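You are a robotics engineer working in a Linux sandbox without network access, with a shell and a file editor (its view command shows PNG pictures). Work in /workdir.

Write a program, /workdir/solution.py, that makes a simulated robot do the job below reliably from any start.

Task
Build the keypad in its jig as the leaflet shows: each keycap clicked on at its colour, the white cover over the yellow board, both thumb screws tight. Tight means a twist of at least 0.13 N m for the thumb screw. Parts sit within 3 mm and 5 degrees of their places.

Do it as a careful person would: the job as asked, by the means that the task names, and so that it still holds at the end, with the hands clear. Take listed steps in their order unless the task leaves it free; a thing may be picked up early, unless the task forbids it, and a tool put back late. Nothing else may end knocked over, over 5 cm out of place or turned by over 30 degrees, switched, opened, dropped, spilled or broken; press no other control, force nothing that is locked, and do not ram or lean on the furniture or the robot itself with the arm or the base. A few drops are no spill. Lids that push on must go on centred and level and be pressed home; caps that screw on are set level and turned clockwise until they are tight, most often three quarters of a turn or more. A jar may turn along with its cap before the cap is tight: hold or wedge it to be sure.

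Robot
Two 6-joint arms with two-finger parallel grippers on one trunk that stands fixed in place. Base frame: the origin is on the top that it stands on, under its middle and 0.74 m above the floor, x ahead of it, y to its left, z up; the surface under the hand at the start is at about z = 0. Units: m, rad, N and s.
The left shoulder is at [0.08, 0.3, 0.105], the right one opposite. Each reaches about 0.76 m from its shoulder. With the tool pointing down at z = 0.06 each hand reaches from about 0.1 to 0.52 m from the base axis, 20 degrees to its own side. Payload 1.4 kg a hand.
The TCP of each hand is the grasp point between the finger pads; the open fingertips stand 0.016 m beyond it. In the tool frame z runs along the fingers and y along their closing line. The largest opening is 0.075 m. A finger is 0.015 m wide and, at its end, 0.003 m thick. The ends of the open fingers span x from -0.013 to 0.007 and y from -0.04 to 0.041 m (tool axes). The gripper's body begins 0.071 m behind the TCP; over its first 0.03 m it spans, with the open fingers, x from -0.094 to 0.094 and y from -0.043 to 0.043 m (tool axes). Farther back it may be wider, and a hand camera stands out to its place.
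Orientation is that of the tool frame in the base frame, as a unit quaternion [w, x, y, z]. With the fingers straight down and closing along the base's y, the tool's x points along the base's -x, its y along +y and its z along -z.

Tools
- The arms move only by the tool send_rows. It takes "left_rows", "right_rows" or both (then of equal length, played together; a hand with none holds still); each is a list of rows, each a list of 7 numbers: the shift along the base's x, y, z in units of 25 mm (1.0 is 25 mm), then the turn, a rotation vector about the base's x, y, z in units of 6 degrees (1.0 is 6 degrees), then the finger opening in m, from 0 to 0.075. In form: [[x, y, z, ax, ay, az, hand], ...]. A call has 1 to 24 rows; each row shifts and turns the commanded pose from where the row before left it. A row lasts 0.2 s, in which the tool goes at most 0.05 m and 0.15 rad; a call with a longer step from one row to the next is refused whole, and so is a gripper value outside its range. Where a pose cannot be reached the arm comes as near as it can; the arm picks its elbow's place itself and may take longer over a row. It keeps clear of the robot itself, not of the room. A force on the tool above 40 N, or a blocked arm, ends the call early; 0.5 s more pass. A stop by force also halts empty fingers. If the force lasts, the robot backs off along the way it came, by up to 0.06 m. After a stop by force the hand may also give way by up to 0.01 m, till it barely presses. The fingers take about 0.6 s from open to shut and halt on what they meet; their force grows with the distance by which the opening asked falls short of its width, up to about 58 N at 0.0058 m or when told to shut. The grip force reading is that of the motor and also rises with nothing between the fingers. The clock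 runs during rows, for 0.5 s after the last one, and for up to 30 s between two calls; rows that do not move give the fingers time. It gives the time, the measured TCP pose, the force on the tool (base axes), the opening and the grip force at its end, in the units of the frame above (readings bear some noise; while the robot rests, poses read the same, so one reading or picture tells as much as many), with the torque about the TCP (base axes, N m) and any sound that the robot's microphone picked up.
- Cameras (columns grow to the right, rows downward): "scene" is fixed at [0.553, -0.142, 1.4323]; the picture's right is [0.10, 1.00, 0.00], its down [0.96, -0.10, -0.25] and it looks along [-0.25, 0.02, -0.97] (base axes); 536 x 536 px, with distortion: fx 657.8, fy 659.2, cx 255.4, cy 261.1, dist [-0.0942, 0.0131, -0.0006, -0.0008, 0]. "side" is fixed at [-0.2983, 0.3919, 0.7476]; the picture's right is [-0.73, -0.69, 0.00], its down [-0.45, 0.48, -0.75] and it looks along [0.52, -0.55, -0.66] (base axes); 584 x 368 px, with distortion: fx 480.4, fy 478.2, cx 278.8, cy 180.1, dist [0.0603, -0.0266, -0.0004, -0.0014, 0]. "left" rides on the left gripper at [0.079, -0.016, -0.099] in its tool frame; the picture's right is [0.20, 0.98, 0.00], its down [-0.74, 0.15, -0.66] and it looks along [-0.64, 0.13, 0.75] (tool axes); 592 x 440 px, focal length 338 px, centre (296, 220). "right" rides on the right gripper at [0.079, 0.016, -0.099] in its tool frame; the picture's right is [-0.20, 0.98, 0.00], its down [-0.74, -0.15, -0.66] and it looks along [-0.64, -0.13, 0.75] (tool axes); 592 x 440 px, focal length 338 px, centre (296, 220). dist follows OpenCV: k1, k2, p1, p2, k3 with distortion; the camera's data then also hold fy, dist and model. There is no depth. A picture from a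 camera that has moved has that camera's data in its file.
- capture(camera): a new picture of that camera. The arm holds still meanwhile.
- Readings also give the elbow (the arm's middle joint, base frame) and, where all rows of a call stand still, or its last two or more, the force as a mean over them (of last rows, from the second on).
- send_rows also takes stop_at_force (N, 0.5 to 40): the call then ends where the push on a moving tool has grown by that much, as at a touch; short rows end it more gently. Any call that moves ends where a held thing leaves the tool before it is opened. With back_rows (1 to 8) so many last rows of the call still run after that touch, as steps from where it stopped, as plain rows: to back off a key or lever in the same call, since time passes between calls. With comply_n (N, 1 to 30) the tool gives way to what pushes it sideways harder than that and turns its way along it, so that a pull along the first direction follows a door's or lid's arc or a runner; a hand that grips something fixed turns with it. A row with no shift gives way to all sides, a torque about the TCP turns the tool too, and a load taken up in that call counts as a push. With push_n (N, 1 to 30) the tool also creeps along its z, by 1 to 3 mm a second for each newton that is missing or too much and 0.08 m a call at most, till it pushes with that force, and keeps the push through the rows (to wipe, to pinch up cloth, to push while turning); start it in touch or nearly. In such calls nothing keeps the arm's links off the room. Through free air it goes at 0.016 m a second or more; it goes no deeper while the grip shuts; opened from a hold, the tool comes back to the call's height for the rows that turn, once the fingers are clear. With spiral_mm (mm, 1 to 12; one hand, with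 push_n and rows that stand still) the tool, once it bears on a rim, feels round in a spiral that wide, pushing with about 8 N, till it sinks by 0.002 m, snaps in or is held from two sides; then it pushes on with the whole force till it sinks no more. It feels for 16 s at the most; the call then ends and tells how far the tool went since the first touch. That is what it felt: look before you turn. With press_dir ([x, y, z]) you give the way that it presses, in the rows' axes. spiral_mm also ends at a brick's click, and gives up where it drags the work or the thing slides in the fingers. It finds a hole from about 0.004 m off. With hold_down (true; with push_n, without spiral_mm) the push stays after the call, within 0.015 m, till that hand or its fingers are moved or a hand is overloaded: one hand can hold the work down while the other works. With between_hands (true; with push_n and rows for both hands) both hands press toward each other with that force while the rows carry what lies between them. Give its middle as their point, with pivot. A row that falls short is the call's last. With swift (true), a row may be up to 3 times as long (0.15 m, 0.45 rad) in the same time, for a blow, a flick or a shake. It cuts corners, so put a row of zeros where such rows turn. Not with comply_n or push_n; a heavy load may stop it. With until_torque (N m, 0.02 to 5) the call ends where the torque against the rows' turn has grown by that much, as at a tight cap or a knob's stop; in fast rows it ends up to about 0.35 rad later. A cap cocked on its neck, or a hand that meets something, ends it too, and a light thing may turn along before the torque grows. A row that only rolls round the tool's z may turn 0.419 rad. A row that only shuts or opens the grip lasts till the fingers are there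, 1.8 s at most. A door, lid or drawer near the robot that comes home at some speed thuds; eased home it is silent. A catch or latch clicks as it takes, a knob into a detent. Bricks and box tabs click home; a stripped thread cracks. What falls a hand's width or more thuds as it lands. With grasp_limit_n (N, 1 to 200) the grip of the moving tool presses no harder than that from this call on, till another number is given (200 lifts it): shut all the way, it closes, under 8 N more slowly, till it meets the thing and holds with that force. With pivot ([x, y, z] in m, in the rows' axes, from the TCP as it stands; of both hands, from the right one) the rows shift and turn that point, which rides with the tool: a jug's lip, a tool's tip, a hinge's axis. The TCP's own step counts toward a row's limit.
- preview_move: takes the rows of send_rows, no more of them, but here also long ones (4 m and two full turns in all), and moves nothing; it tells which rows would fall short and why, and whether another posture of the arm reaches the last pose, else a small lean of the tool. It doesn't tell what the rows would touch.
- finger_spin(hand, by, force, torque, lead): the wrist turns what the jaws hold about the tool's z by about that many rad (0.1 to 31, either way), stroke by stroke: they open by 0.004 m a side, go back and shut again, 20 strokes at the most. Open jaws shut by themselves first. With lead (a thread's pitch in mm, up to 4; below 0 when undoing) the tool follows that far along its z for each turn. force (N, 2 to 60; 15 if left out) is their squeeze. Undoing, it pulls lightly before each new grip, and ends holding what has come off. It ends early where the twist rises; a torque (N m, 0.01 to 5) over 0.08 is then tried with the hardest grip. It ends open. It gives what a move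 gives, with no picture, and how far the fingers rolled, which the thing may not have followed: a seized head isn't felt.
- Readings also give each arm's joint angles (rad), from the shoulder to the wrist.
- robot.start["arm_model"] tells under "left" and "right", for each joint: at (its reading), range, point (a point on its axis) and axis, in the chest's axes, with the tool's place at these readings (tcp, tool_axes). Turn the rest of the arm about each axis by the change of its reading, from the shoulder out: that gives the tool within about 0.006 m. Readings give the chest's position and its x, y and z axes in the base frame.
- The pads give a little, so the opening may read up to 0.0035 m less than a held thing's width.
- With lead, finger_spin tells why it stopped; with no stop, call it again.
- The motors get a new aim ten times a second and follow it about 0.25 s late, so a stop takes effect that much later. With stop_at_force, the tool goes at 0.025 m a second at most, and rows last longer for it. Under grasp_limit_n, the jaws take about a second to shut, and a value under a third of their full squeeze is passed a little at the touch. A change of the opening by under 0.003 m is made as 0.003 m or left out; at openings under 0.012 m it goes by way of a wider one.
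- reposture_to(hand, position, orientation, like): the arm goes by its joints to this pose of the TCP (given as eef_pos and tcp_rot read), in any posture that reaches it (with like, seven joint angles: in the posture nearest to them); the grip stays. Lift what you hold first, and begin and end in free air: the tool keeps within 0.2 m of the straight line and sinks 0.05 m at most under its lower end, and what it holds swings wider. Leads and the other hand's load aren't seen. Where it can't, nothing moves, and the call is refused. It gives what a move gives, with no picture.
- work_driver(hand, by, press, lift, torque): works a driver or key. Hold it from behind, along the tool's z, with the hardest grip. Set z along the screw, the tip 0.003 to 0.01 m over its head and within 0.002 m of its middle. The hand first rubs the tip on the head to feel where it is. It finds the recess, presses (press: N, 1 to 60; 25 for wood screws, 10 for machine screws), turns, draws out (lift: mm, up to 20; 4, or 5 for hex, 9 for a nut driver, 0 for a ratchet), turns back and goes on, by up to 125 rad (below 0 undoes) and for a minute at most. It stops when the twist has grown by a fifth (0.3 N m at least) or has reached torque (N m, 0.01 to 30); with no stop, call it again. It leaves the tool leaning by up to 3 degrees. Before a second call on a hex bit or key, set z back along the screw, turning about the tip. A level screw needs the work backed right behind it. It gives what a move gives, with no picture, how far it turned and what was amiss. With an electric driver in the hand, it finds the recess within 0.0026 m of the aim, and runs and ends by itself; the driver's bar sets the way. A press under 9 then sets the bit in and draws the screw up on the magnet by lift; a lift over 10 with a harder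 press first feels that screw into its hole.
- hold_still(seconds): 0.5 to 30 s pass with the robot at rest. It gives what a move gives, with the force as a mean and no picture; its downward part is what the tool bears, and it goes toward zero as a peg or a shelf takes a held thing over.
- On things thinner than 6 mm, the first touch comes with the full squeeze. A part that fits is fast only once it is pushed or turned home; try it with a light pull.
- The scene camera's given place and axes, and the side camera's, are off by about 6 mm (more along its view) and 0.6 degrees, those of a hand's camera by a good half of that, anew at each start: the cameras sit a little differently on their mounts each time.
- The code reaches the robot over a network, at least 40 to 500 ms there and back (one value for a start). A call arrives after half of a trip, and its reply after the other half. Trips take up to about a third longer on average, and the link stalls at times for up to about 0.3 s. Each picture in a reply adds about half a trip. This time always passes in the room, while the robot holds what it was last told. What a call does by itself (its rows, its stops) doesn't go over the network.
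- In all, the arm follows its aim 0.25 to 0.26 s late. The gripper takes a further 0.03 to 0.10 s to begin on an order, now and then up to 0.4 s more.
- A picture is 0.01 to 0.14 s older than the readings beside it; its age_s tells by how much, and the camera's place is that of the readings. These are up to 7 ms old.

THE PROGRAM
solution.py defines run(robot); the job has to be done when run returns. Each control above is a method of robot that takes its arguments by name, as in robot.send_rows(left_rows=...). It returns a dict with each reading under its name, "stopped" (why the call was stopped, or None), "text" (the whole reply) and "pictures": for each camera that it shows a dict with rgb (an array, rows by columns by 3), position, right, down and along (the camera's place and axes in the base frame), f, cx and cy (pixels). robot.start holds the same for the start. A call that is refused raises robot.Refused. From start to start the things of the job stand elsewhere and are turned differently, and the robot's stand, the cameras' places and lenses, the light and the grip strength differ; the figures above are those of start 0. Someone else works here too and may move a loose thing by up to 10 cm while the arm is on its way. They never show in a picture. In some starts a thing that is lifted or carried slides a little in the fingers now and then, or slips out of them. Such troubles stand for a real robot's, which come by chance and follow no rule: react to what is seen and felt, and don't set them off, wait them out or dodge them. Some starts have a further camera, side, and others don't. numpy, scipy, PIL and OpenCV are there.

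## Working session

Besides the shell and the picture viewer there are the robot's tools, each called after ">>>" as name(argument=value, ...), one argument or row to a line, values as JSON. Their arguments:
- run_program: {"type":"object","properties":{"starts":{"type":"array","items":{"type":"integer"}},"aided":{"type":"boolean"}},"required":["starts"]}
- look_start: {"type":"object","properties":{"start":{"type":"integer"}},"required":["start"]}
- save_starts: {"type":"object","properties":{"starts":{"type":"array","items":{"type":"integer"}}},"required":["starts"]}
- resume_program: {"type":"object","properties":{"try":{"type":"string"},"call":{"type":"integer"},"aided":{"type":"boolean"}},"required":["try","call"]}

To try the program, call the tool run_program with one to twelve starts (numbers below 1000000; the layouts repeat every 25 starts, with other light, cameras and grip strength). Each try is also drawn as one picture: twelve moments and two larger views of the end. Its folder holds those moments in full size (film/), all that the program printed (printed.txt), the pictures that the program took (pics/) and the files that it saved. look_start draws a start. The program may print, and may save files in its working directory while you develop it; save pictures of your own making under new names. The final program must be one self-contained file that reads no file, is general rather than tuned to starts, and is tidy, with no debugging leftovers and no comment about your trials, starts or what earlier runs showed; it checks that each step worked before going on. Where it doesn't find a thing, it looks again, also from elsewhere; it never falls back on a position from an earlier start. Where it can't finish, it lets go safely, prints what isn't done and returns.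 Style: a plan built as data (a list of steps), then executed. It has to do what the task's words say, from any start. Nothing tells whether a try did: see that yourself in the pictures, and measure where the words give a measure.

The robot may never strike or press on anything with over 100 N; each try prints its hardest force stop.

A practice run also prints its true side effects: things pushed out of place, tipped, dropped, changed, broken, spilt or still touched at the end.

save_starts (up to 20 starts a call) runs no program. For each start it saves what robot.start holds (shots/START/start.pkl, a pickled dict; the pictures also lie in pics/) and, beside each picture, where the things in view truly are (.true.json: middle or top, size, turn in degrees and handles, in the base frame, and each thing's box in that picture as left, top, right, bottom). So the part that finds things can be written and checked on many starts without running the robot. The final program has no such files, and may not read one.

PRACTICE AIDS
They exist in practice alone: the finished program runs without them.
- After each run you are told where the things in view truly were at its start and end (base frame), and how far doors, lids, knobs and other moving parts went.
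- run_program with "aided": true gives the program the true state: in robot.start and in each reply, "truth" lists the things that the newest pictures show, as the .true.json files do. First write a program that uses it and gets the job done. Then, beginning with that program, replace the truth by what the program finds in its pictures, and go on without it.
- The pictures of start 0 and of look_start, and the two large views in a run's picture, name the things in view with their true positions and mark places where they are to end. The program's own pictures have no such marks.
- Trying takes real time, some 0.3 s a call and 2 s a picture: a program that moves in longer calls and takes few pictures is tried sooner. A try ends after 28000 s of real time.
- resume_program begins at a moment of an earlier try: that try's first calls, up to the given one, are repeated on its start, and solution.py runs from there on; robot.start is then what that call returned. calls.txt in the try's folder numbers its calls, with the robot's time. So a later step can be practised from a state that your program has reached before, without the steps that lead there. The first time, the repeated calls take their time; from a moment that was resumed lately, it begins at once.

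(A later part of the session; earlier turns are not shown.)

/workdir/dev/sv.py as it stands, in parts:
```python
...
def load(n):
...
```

```bash
cd /workdir; cut -c1-250 runs/023_start2/log.txt; echo; grep -v "^ *[a-z].* \[.*tilt" runs/023_start3/log.txt | cut -c1-230 | head -110
```

```text
   0 STEP find the parts
  23 jig [345.8 73.7 0.0 yaw -90.0 tilt 0.0]
 leaflet [576.0 30.0 0.0 yaw -100.0 tilt 0.0]
 case [166.7 102.3 0.0 yaw -80.6 tilt 0.0]
 board [252.5 365.7 13.0 yaw -95.9 tilt 0.0]
 screw block [394.9 -244.2 -0.0 yaw -95.6 tilt 0.0]
 cover [510.3 346.6 0.0 yaw 158.3 tilt 0.0]
 orange keycap [179.8 -381.4 -0.0 yaw 0.0 tilt 0.0]
 blue keycap [247.7 -244.0 -0.0 yaw -0.0 tilt 0.0]
 black keycap [192.5 -170.5 -0.0 yaw 0.0 tilt 0.0]
 black keycap [283.1 -172.4 -0.0 yaw -0.0 tilt 0.0]
 red keycap [245.2 -151.7 -0.0 yaw -0.0 tilt 0.0]
 blue keycap [214.5 -97.0 0.0 yaw 0.0 tilt 0.0]
 green keycap [309.7 -223.6 -0.0 yaw 0.0 tilt 0.0]
 thumb screw [391.1 -266.6 4.1 yaw -95.5 tilt 0.0]
 orange keycap [273.7 -115.7 -0.0 yaw -0.0 tilt 0.0]
 red keycap [375.7 -90.4 -0.0 yaw -0.0 tilt 0.0]
 green keycap [272.4 -21.2 0.0 yaw 0.0 tilt 0.0]
 thumb screw [396.0 -222.5 4.0 yaw -95.6 tilt 0.0]
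 board rest [252.5 365.7 0.0 yaw -95.9 tilt 0.0]

  23 CK cpu 16 clock 34.3
  23 STEP set the case into the jig
  23  pick case [166.7 102.3 0.0 yaw -80.6 tilt 0.0] left cost 0.0 lean -0
  26    look jig 0.73 case 0.87 [166.8 102.0 0.0 yaw -80.6 tilt 0.0]
  28    look jig 0.73 case 0.89 [166.6 102.3 0.1 yaw -80.5 tilt 0.0]
  33    look case* 0.96 jig 0.82 [168.4 98.7 44.3 yaw -80.6 tilt 0.5]
  33    grip [0.1 0.2 0.1][0.  0.1 0.1] 0.0551
  33  put case [345.9 73.7 8.0 yaw -90.0 tilt 0.0] 12 cost 1.2
  36    look case* 0.88 jig 1.00 off [ 2.   1.4 37.6][-0.4 -0.3  0.1] F [-2.6  2.  -2.5]
  41    look case* 0.75 jig 0.99 off [-0.6 -0.3 13.2][-0.   0.  -0.1] F [-1.   1.5 -1.9]
  45    before push [-0.9 -0.3 -0.3][ 0.4 -0.  -0. [ 1.  -2.1  8. ]
  47    look case* 0.65 jig 0.97 off [-0.3  0.5  0.3][-0.2 -0.1 -0.1] F [ 2.  -2.9 12.8]
  50    look jig 0.95 case 0.68 [345.6 74.4 8.9 yaw -90.1 tilt 0.2]
  50 CK cpu 1 clock 87.2
  50 STEP set the board onto its pins
  50  pick board [252.5 365.6 13.0 yaw -95.9 tilt 0.0] left cost 0.7 lean 0
  53    look board 0.90 [252.4 366.0 13.0 yaw -95.7 tilt 0.0]
  55    look board 0.92 [252.6 365.9 13.0 yaw -95.7 tilt 0.0]
  60 Traceback (most recent call last):
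  File "solution.py", line 1717, in run
    try: getattr(job,skill.__name__)(*args); break
         ~~~~~~~~~~~~~~~~~~~~~~~~~~~^^^^^^^
  File "solution.py", line 1518, in fit
    self.pick(thing, take)
    ~~~~~~~~~^^^^^^^^^^^^^
  File "solution.py", line 1683, in g
    r=f(self,*a,**k)
  File "solution.py", line 1448, in pick
    raise Trouble(f"the fingers missed the {kind.name}")
<run_path>.Trouble: the fingers missed the board


   0 STEP find the parts
  23 jig [344.9 174.8 0.1 yaw -90.0 tilt 0.0]

  23 CK cpu 16 clock 34.7
  23 STEP set the case into the jig
  23  pick case [243.4 183.2 -0.0 yaw -91.5 tilt 0.0] left cost 0.0 lean -0
  26    look jig 0.84 case 0.90 [243.6 183.2 0.0 yaw -91.5 tilt 0.0]
  28    look jig 0.69 case 0.88 [243.7 183.1 0.1 yaw -91.5 tilt 0.0]
  35    look case* 0.88 jig 0.55 [244.9 181.4 45.1 yaw -91.4 tilt 0.4]
  35    grip [ 0.  -0.3  0.1][0.1 0.1 0.1] 0.0552
  35  put case [344.8 174.8 8.0 yaw -90.0 tilt 0.0] 12 cost 1.2
  38    look case* 0.89 jig 0.85 off [ 0.7  0.4 35.5][-0.2  0.1  0.5] F [-1.   1.  -1.4]
  43    look case* 0.72 jig 0.98 off [ 0.4  1.1 12.5][-0.1 -0.1 -0.2] F [ 0.2 -0.5 -1.6]
  48    look case* 0.76 jig 0.97 off [-0.4  0.3 12.8][-0.   0.1  0.1] F [-0.7  0.2 -1.4]
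  52    before push [-1.1  0.6  0.2][ 0.4  0.2 -0. [1.8 0.4 6.1]
  54    look case* 0.60 jig 0.98 off [-0.7  1.1  0.5][-0.2 -0.1 -0.2] F [ 2.3 -1.7 12.2]
  57    look jig 0.95 case 0.58 [344.2 175.8 8.6 yaw -90.0 tilt 0.3]
  57 CK cpu 2 clock 97.7
  57 STEP set the board onto its pins
  57  pick board [246.4 455.5 13.0 yaw -118.8 tilt 0.0] left cost 0.5 lean -0
  60    look board 0.85 [246.5 457.0 13.0 yaw -118.7 tilt 0.0]
  62    look board 0.82 [246.5 457.2 13.0 yaw -118.7 tilt 0.0]
  69    look board* 0.89 [248.8 458.1 50.6 yaw -118.9 tilt 0.5]
  69    grip [ 2.3 -0.7  0.3][-0.1  0.2  0.3] 0.0447
  69  put board [344.2 175.8 25.9 yaw -90.0 tilt 0.0] 6 cost 1.6
  72    look board* 0.87 jig 0.80 case 0.97 off [-0.8  0.2 35.9][-0.4 -0.3 -0.1] F [-1.3  0.2 -1.8]
  77    look board* 0.89 jig 0.87 case 0.65 off [0.2 0.4 9.9][-0.  -0.1  0.2] F [ 1.3 -0.1 -0.8]
  81    before push [-0.7  0.  -0.1][-0.   0.   0. [-0.2  0.1  3.5]
  83    look board* 0.90 jig 0.89 case 0.67 off [-0.4 -0.6  0.3][ 0.1 -0.1  0.1] F [-0.5  0.3  5. ]
  86    look jig 0.77 case 0.68 board 0.91 [343.8 175.3 26.4 yaw -89.9 tilt 0.0]
  86 CK cpu 1 clock 139.7
  86 STEP click on a red keycap
  86  pick red keycap [366.8 -12.2 0.0 yaw 0.0 tilt 0.0] left cost 0.1 lean 0
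  90    look jig 0.61 case 0.71 screw 0.96 thumb 0.78 red k 1.00 orang 0.81 [365.7 -11.1 -0.0 yaw 0.0 tilt 0.0]
  92    look jig 0.59 case 0.49 screw 0.96 thumb 0.00 green 1.00 red k 0.94 orang 0.83 [365.9 -11.0 -0.1 yaw 0.0 tilt 0.0]
  99    look red k* 1.00 jig 0.64 case 0.61 screw 0.96 thumb 0.77 orang 1.00 [368.3 -14.5 38.2 yaw -0.1 tilt 1.0]
  99    grip [0.5 1.6 2.5][ 0.3 -0.6 -0.2] 0.0134
  99  put red keycap [331.1 249.3 31.5 yaw -89.9 tilt 0.0] 15 cost 0.0
 102    look red k* 0.63 jig 0.84 case 0.74 board 0.83 off [ 0.5 -0.7 22.6][0.2 0.3 0. ] F [ 1.2 -0.6  0.3]
 104    look red k* 0.74 jig 0.86 case 0.67 board 0.80 off [ 0.1 -0.5  6.4][0.1 0.2 0. ] F [-0.1 -0.2  0.7]
 108    before push [-0.2  0.5  3.1][  -0.1    0.1 [ 0.1 -0.3  1.2]
 110    look red k* 0.00 red k* 0.00 jig 0.86 case 0.60 board 0.81 off [-1.5  1.2  0.2][0.2 0.1 0. ] F [ 1.4  0.  15.9]
 110    before push [-1.5  1.2  0.2][  -0.1    0.2 [ 1.4  0.  15.9]
 111    call send_rows {'the left tool went since the first touch': [-0.0008, 0.0001, 0.0002]}
 112    look red k* 0.00 red k* 0.18 jig 0.86 case 0.85 board 0.82 off [-2.9  1.8  1. ][0.2 0.3 0. ] F [-0.4 -1.2  7.6]
 118    look red k* 0.82 jig 0.84 case 0.75 board 0.79 off [3.1 0.2 5.5][-0.4 -0.9  0. ] F [ 0.  -0.4 -1.3]
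 123    look red k* 0.71 jig 0.86 case 0.71 board 0.80 off [ 1.7 -0.4  6. ][-0.2 -0.5  0. ] F [ 1.3  0.3 -0.9]
 128    look red k* 0.80 jig 0.84 case 0.72 board 0.80 off [ 2.4 -0.5  5.7][-0.3 -0.6  0. ] F [0.  0.1 0.5]
 132    before push [ 0.9 -0.3  2.1][  -0.    -0.2 [-0.4 -1.1  1. ]
 133    call send_rows {'heard': 'snap'}
 134    look red k* 0.00 red k* 0.00 jig 0.82 case 0.56 board 0.81 off [ 2.1 -0.  -4.1][-0.2 -0.7  0. ] F [ 1.4  0.1 14.9]
 137    look jig 0.87 case 0.77 board 0.81 red k 0.30 [333.2 249.3 27.6 yaw 120.1 tilt 0.0]
 137 CK cpu 2 clock 227.2
 137 STEP click on a red keycap
 137  pick red keycap [290.5 -224.8 -0.0 yaw -0.0 tilt 0.0] right cost 0.0 lean -0
 142    look black 1.00 red k 1.00 green 1.00 [290.6 -225.4 -0.0 yaw 0.0 tilt 0.0]
 144    look screw 0.99 black 1.00 red k 1.00 green 1.00 [290.3 -225.6 -0.0 yaw 0.0 tilt 0.0]
 151    look red k* 1.00 black 1.00 green 1.00 [291.6 -226.4 40.3 yaw -0.2 tilt 0.5]
 151    grip [-1.1  0.6 -1.1][ 0.  -0.2  0.4] 0.0137
 151  put red keycap [130.0 30.0 0.0 yaw -0.0 tilt 0.0] 0.0 cost 0.0
 154    look red k* 1.00 jig 0.61 blue  0.00 off [-0.9  4.2 45.4][0.4 0.3 0. ] F [-0.9 -2.1 -0.2]
 158  pick red keycap [129.6 29.2 -0.5 yaw 60.0 tilt 0.0] left cost 0.0 lean 0
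 163    look jig 0.79 green 1.00 red k 1.00 blue  1.00 [129.9 27.9 -0.9 yaw 60.0 tilt 0.0]
 165    look jig 0.72 green 1.00 red k 1.00 blue  1.00 [129.9 27.6 -1.4 yaw 60.0 tilt 0.1]
 171    look red k* 1.00 jig 0.76 green 1.00 [131.6 24.6 41.8 yaw 60.1 tilt 0.9]
 171    grip [ 0.9  0.3 -1.8][-0.  -0.6 -0.1] 0.0137
 171  put red keycap [356.1 249.4 31.7 yaw -89.9 tilt 0.0] 15 cost 0.4
 174    look red k* 0.75 jig 0.87 case 0.71 board 0.85 red k 0.54 off [ 3.4 -1.2 23.6][ 0.2 -0.5  0. ] F [-1.8  0.2  0.1]
 179    look red k* 0.91 jig 0.86 case 0.74 board 0.83 red k 0.51 off [-0.6  0.4  6. ][ 0.1 -0.3  0. ] F [-1.1  0.7 -0.5]
 183    before push [-0.   0.   1.7][  -0.1   -0.  [ 0.5 -0.3  0.3]
 185    look red k* 0.70 jig 0.87 case 0.79 board 0.87 red k 0.50 off [-1.4 -0.4 -0.1][-0.  -0.1  0. ] F [ 0.2  0.1 14.5]
 185    before push [-1.4 -0.4 -0.1][   0.1   -0.1 [ 0.2  0.1 14.5]
 186    call send_rows {'the left tool went since the first touch': [-0.0008, 0.0, 0.0003]}
 187    look red k* 0.73 jig 0.78 case 0.69 board 0.84 red k 0.51 off [-2.8 -0.   0.6][ 0.1  0.1 -0. ] F [-0.7 -1.   4.4]
 193    look red k* 0.90 jig 0.86 case 0.77 board 0.85 red k 0.45 off [-0.3  2.   5.3][ 0.1 -0.1  0. ] F [ 2.  -0.5 -0.2]
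 198    look red k* 0.90 jig 0.85 case 0.75 board 0.84 red k 0.48 off [0.3 1.4 5.7][ 0.1  0.  -0. ] F [ 0.9 -0.2  0.3]
 203    look red k* 0.88 jig 0.86 case 0.73 board 0.84 red k 0.48 off [0.5 0.5 6.2][ 0.  -0.2  0. ] F [ 0.5  0.2 -1.2]
 207    before push [0.5 0.6 0.1][   0.1   -0.1 -1 [-1.1  0.5  0.4]
 208    call send_rows {'heard': 'snap'}
 209    look red k* 1.00 jig 0.86 case 0.80 board 0.84 red k 0.55 off [ 2.3  0.6 -4.1][-0.1 -0.8  0. ] F [ 1.6  0.4 16.8]
 212    look jig 0.84 case 0.72 board 0.83 red k 0.63 red k 0.49 [359.0 250.0 27.7 yaw 135.0 tilt 0.0]
 212 CK cpu 3 clock 348.5
 212 STEP click on a green keycap
 212  pick green keycap [178.5 81.5 -0.1 yaw 0.0 tilt 0.0] left cost 0.0 lean -0
 217    look jig 0.78 case 0.73 board 0.85 green 1.00 [178.7 81.5 -0.1 yaw 0.0 tilt 0.0]
 219    look jig 0.70 case 0.59 board 0.79 green 1.00 [179.1 81.3 -0.1 yaw 0.0 tilt 0.0]
 226    look green* 1.00 jig 0.74 case 0.74 board 0.84 [180.4 77.3 41.2 yaw 0.1 tilt 1.4]
 226    grip [-0.1 -0.4  0.9][-0.  -0.9 -0.1] 0.0134
 226  put green keycap [331.8 217.5 31.9 yaw -90.1 tilt 0.1] 15 cost 0.1
 229    look green* 0.54 jig 0.80 case 0.74 board 0.80 red k 0.82 red k 0.46 off [ 1.7 -0.5 22.6][-0.1 -0.2 -0. ] F [-2.5  0.9  0. ]
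 234    look green* 0.43 green* 0.71 jig 0.76 case 0.70 board 0.76 red k 0.75 red k 0.41 off [-2.   0.5 11.2][ 0.6  1.  -0. ] F [-1.3  0.6  0.3]
 239    look green* 0.67 jig 0.65 case 0.69 board 0.77 red k 0.83 red k 0.47 off [-0.8  1.   6.9][ 0.4  0.4 -0. ] F [ 0.6 -0.1  0.1]
 244    look green* 0.64 jig 0.64 case 0.68 board 0.78 red k 0.79 red k 0.46 off [-0.9 -0.4  7. ][ 0.1  0.2 -0. ] F [-0.7  0.  -0.7]
 248    before push [-1.3 -0.   3.6][  0.2   0.2 1 [0.6 0.5 5.3]
 249    call send_rows {'heard': 'snap'}
 250    look green* 0.49 green* 0.52 jig 0.70 case 0.68 board 0.80 red k 0.78 red k 0.55 off [0.3 0.6 1.1][-2.  -2.1 -0. ] F [ 1.7 -1.2 17.6]
 253    look jig 0.74 case 0.68 board 0.80 green 0.61 red k 0.78 red k 0.48 [332.4 217.6 32.8 yaw 14.6 tilt 0.0]
 253 CK cpu 2 clock 402.0
 253 STEP click on a green keycap
 253  pick green keycap [293.6 -113.6 0.1 yaw 0.0 tilt 0.0] left cost 0.3 lean -10
 256    look screw 0.91 black 1.00 orang 1.00 green 1.00 [293.6 -113.6 0.1 yaw 0.0 tilt 0.0]
 258    look screw 0.87 black 1.00 orang 1.00 green 1.00 [293.6 -113.6 0.0 yaw 0.0 tilt 0.0]
 265    look green* 1.00 screw 0.91 black 1.00 orang 1.00 [298.9 -118.7 46.6 yaw 0.3 tilt 2.2]
 265    grip [-0.8  0.2  0.1][-0.4 -0.3  0.2] 0.0132
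 265  put green keycap [357.7 217.0 32.0 yaw -90.2 tilt 0.1] 15 cost 0.3
 268    look green* 1.00 jig 0.95 case 0.64 board 0.83 green 0.56 red k 0.86 red k 0.58 off [-3.8  0.9 26.3][-0.8 -0.7  0. ] F [ 0.6 -0.8  0.6]
 271    look green* 0.83 jig 0.93 case 0.65 board 0.80 green 0.58 red k 0.88 red k 0.59 off [0.2 1.5 7. ][-0.  -0.3 -0. ] F [-1.9  0.  -0.2]
 276    look green* 0.88 jig 0.92 case 0.74 board 0.82 green 0.53 red k 0.88 red k 0.58 off [-0.5 -0.4  5.9][ 0.1 -0.1 -0. ] F [ 1.4 -0.4 -0.7]
 280    before push [-0.5  0.3  2. ][  0.4   0.1 1 [-0.4 -0.3  0.1]
 282    look green* 0.93 jig 0.94 case 0.72 board 0.81 green 0.62 red k 0.88 red k 0.61 off [-0.2  0.   0.2][-0.  -0.1  0. ] F [-2.6  0.8 15.8]
```

View /workdir/runs/023_start2/film.png

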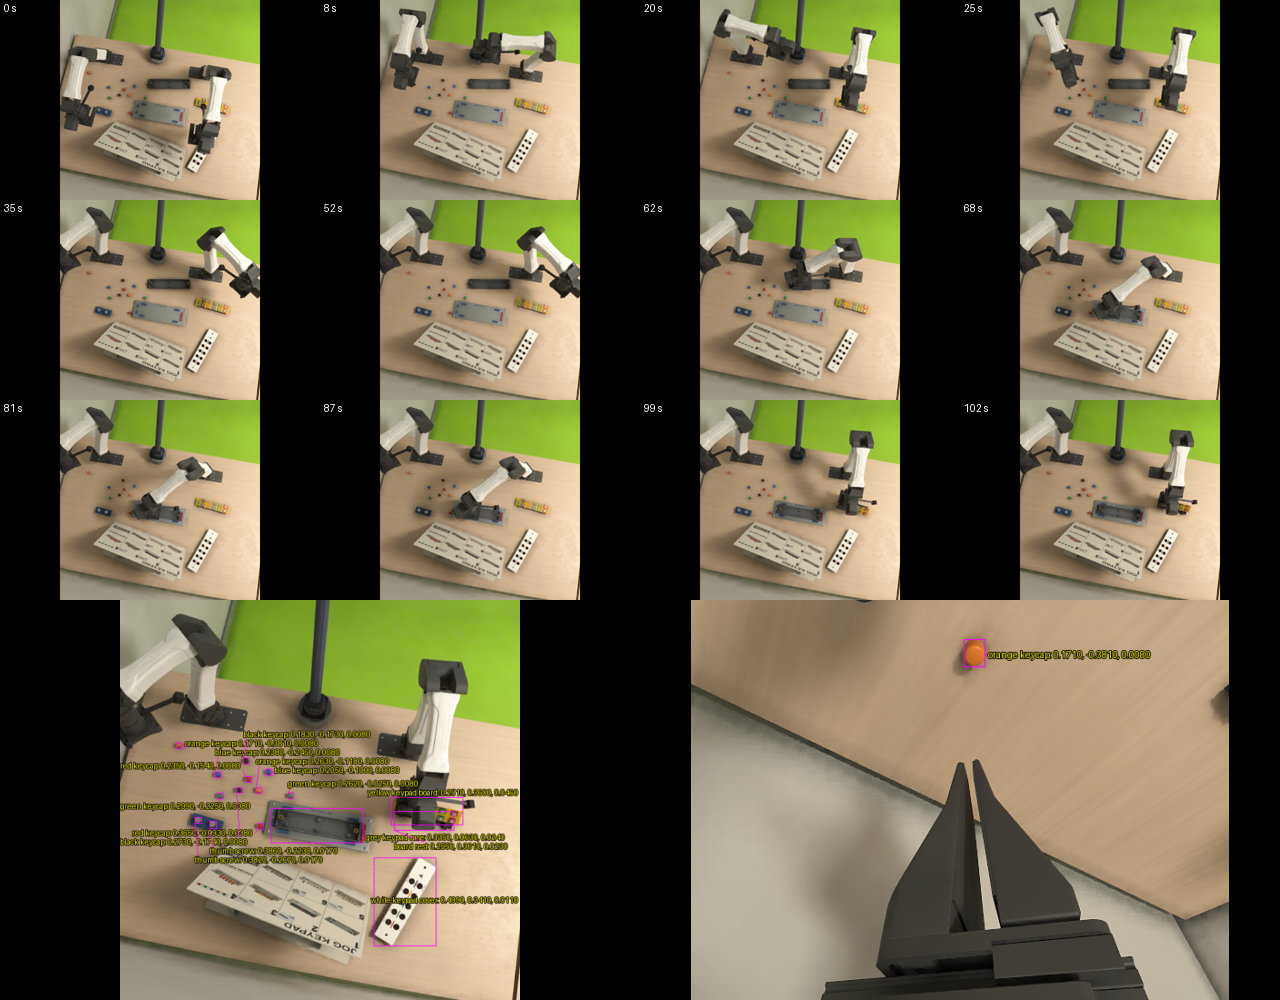

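```bash
cd /workdir && tail -12 runs/023_start2/calls.txt | cut -c1-420; ls runs/023_start2/film runs/023_start2/dbg; python3 - <<'EOF'
import pickle,numpy as np
np.set_printoptions(precision=3,suppress=True,linewidth=200)
R=pickle.load(open('/workdir/runs/023_start2/rec.pkl','rb'))
for r in R[-8:]: print(r['call'],r['n'],r['q'],r['aim']-r['q'],r['F'],r['M'])
EOF
python3 -c "
import cv2,glob,numpy as np
f=sorted(glob.glob('/workdir/runs/023_start2/film/*'))[-3:]+sorted(glob.glob('/workdir/runs/023_start2/dbg/*'))[-1:]
print(f)
ims=[cv2.resize(cv2.imread(x),(800,640)) for x in f]
cv2.imwrite('/tmp/v.png',np.vstack([np.hstack(ims[:2]),np.hstack(ims[2:])]))"
```

```text
49 87.2 s send_rows
50 87.5 s capture
51 88.7 s preview_move
52 91.8 s send_rows
53 92.2 s capture
54 93.7 s send_rows
55 94.0 s capture
56 96.1 s send_rows
57 97.4 s send_rows
58 98.7 s send_rows
59 99.9 s send_rows
60 101.6 s send_rows
runs/023_start2/dbg:
026.jpg
028.jpg
033.jpg
036.jpg
041.jpg
047.jpg
050.jpg
053.jpg
055.jpg

runs/023_start2/film:
00_0s.png
01_8s.png
02_20s.png
03_25s.png
04_35s.png
05_52s.png
06_62s.png
07_68s.png
08_81s.png
09_87s.png
10_99s.png
11_102s.png
49 4 [-0.757  0.521  1.432  1.253  0.008  0.817] [ 0.001 -0.011 -0.014  0.023  0.002  0.   ] [ 0.4 -0.3 -0.4] [-0.02 -0.02  0.03]
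52 10 [ 0.098 -0.276  2.313  1.173 -0.002  1.768] [-0.001 -0.006  0.    -0.002  0.003  0.01 ] [ 1.3  0.  -0.1] [-0.01 -0.02  0.04]
54 1 [ 0.101 -0.266  2.344  1.135  0.     1.776] [-0.002  0.002 -0.001 -0.003  0.011  0.003] [ 0.2  0.1 -0.5] [-0.01  0.02  0.04]
56 4 [ 0.102 -0.232  2.423  1.033  0.006  1.774] [-0.004  0.011  0.007 -0.027  0.015 -0.007] [-2.7 -2.6 16.9] [-0.1  -0.44 -0.12]
57 1 [ 0.102 -0.222  2.423  1.029  0.005  1.777] [-0.006  0.004  0.009 -0.023  0.017 -0.012] [-3.8 -1.7 19. ] [-0.11 -0.49 -0.15]
58 1 [ 0.102 -0.228  2.43   0.983  0.009  1.772] [-0.006  0.001  0.004  0.019  0.013 -0.012] [ 1.4 -0.2  3.3] [ 0.05 -0.04  0.02]
59 1 [ 0.1   -0.22   2.427  0.979  0.013  1.773] [-0.005 -0.002 -0.004  0.035  0.01  -0.014] [0.3 0.  1.5] [-0.04 -0.1   0.  ]
60 0 [ 0.099 -0.234  2.416  1.003  0.008  1.765] [-0.004  0.011  0.007  0.012  0.016 -0.006] [-1.2 -0.4 22.2] [-0.67 -0.42 -0.04]
['/workdir/runs/023_start2/film/09_87s.png', '/workdir/runs/023_start2/film/10_99s.png', '/workdir/runs/023_start2/film/11_102s.png', '/workdir/runs/023_start2/dbg/055.jpg']
```

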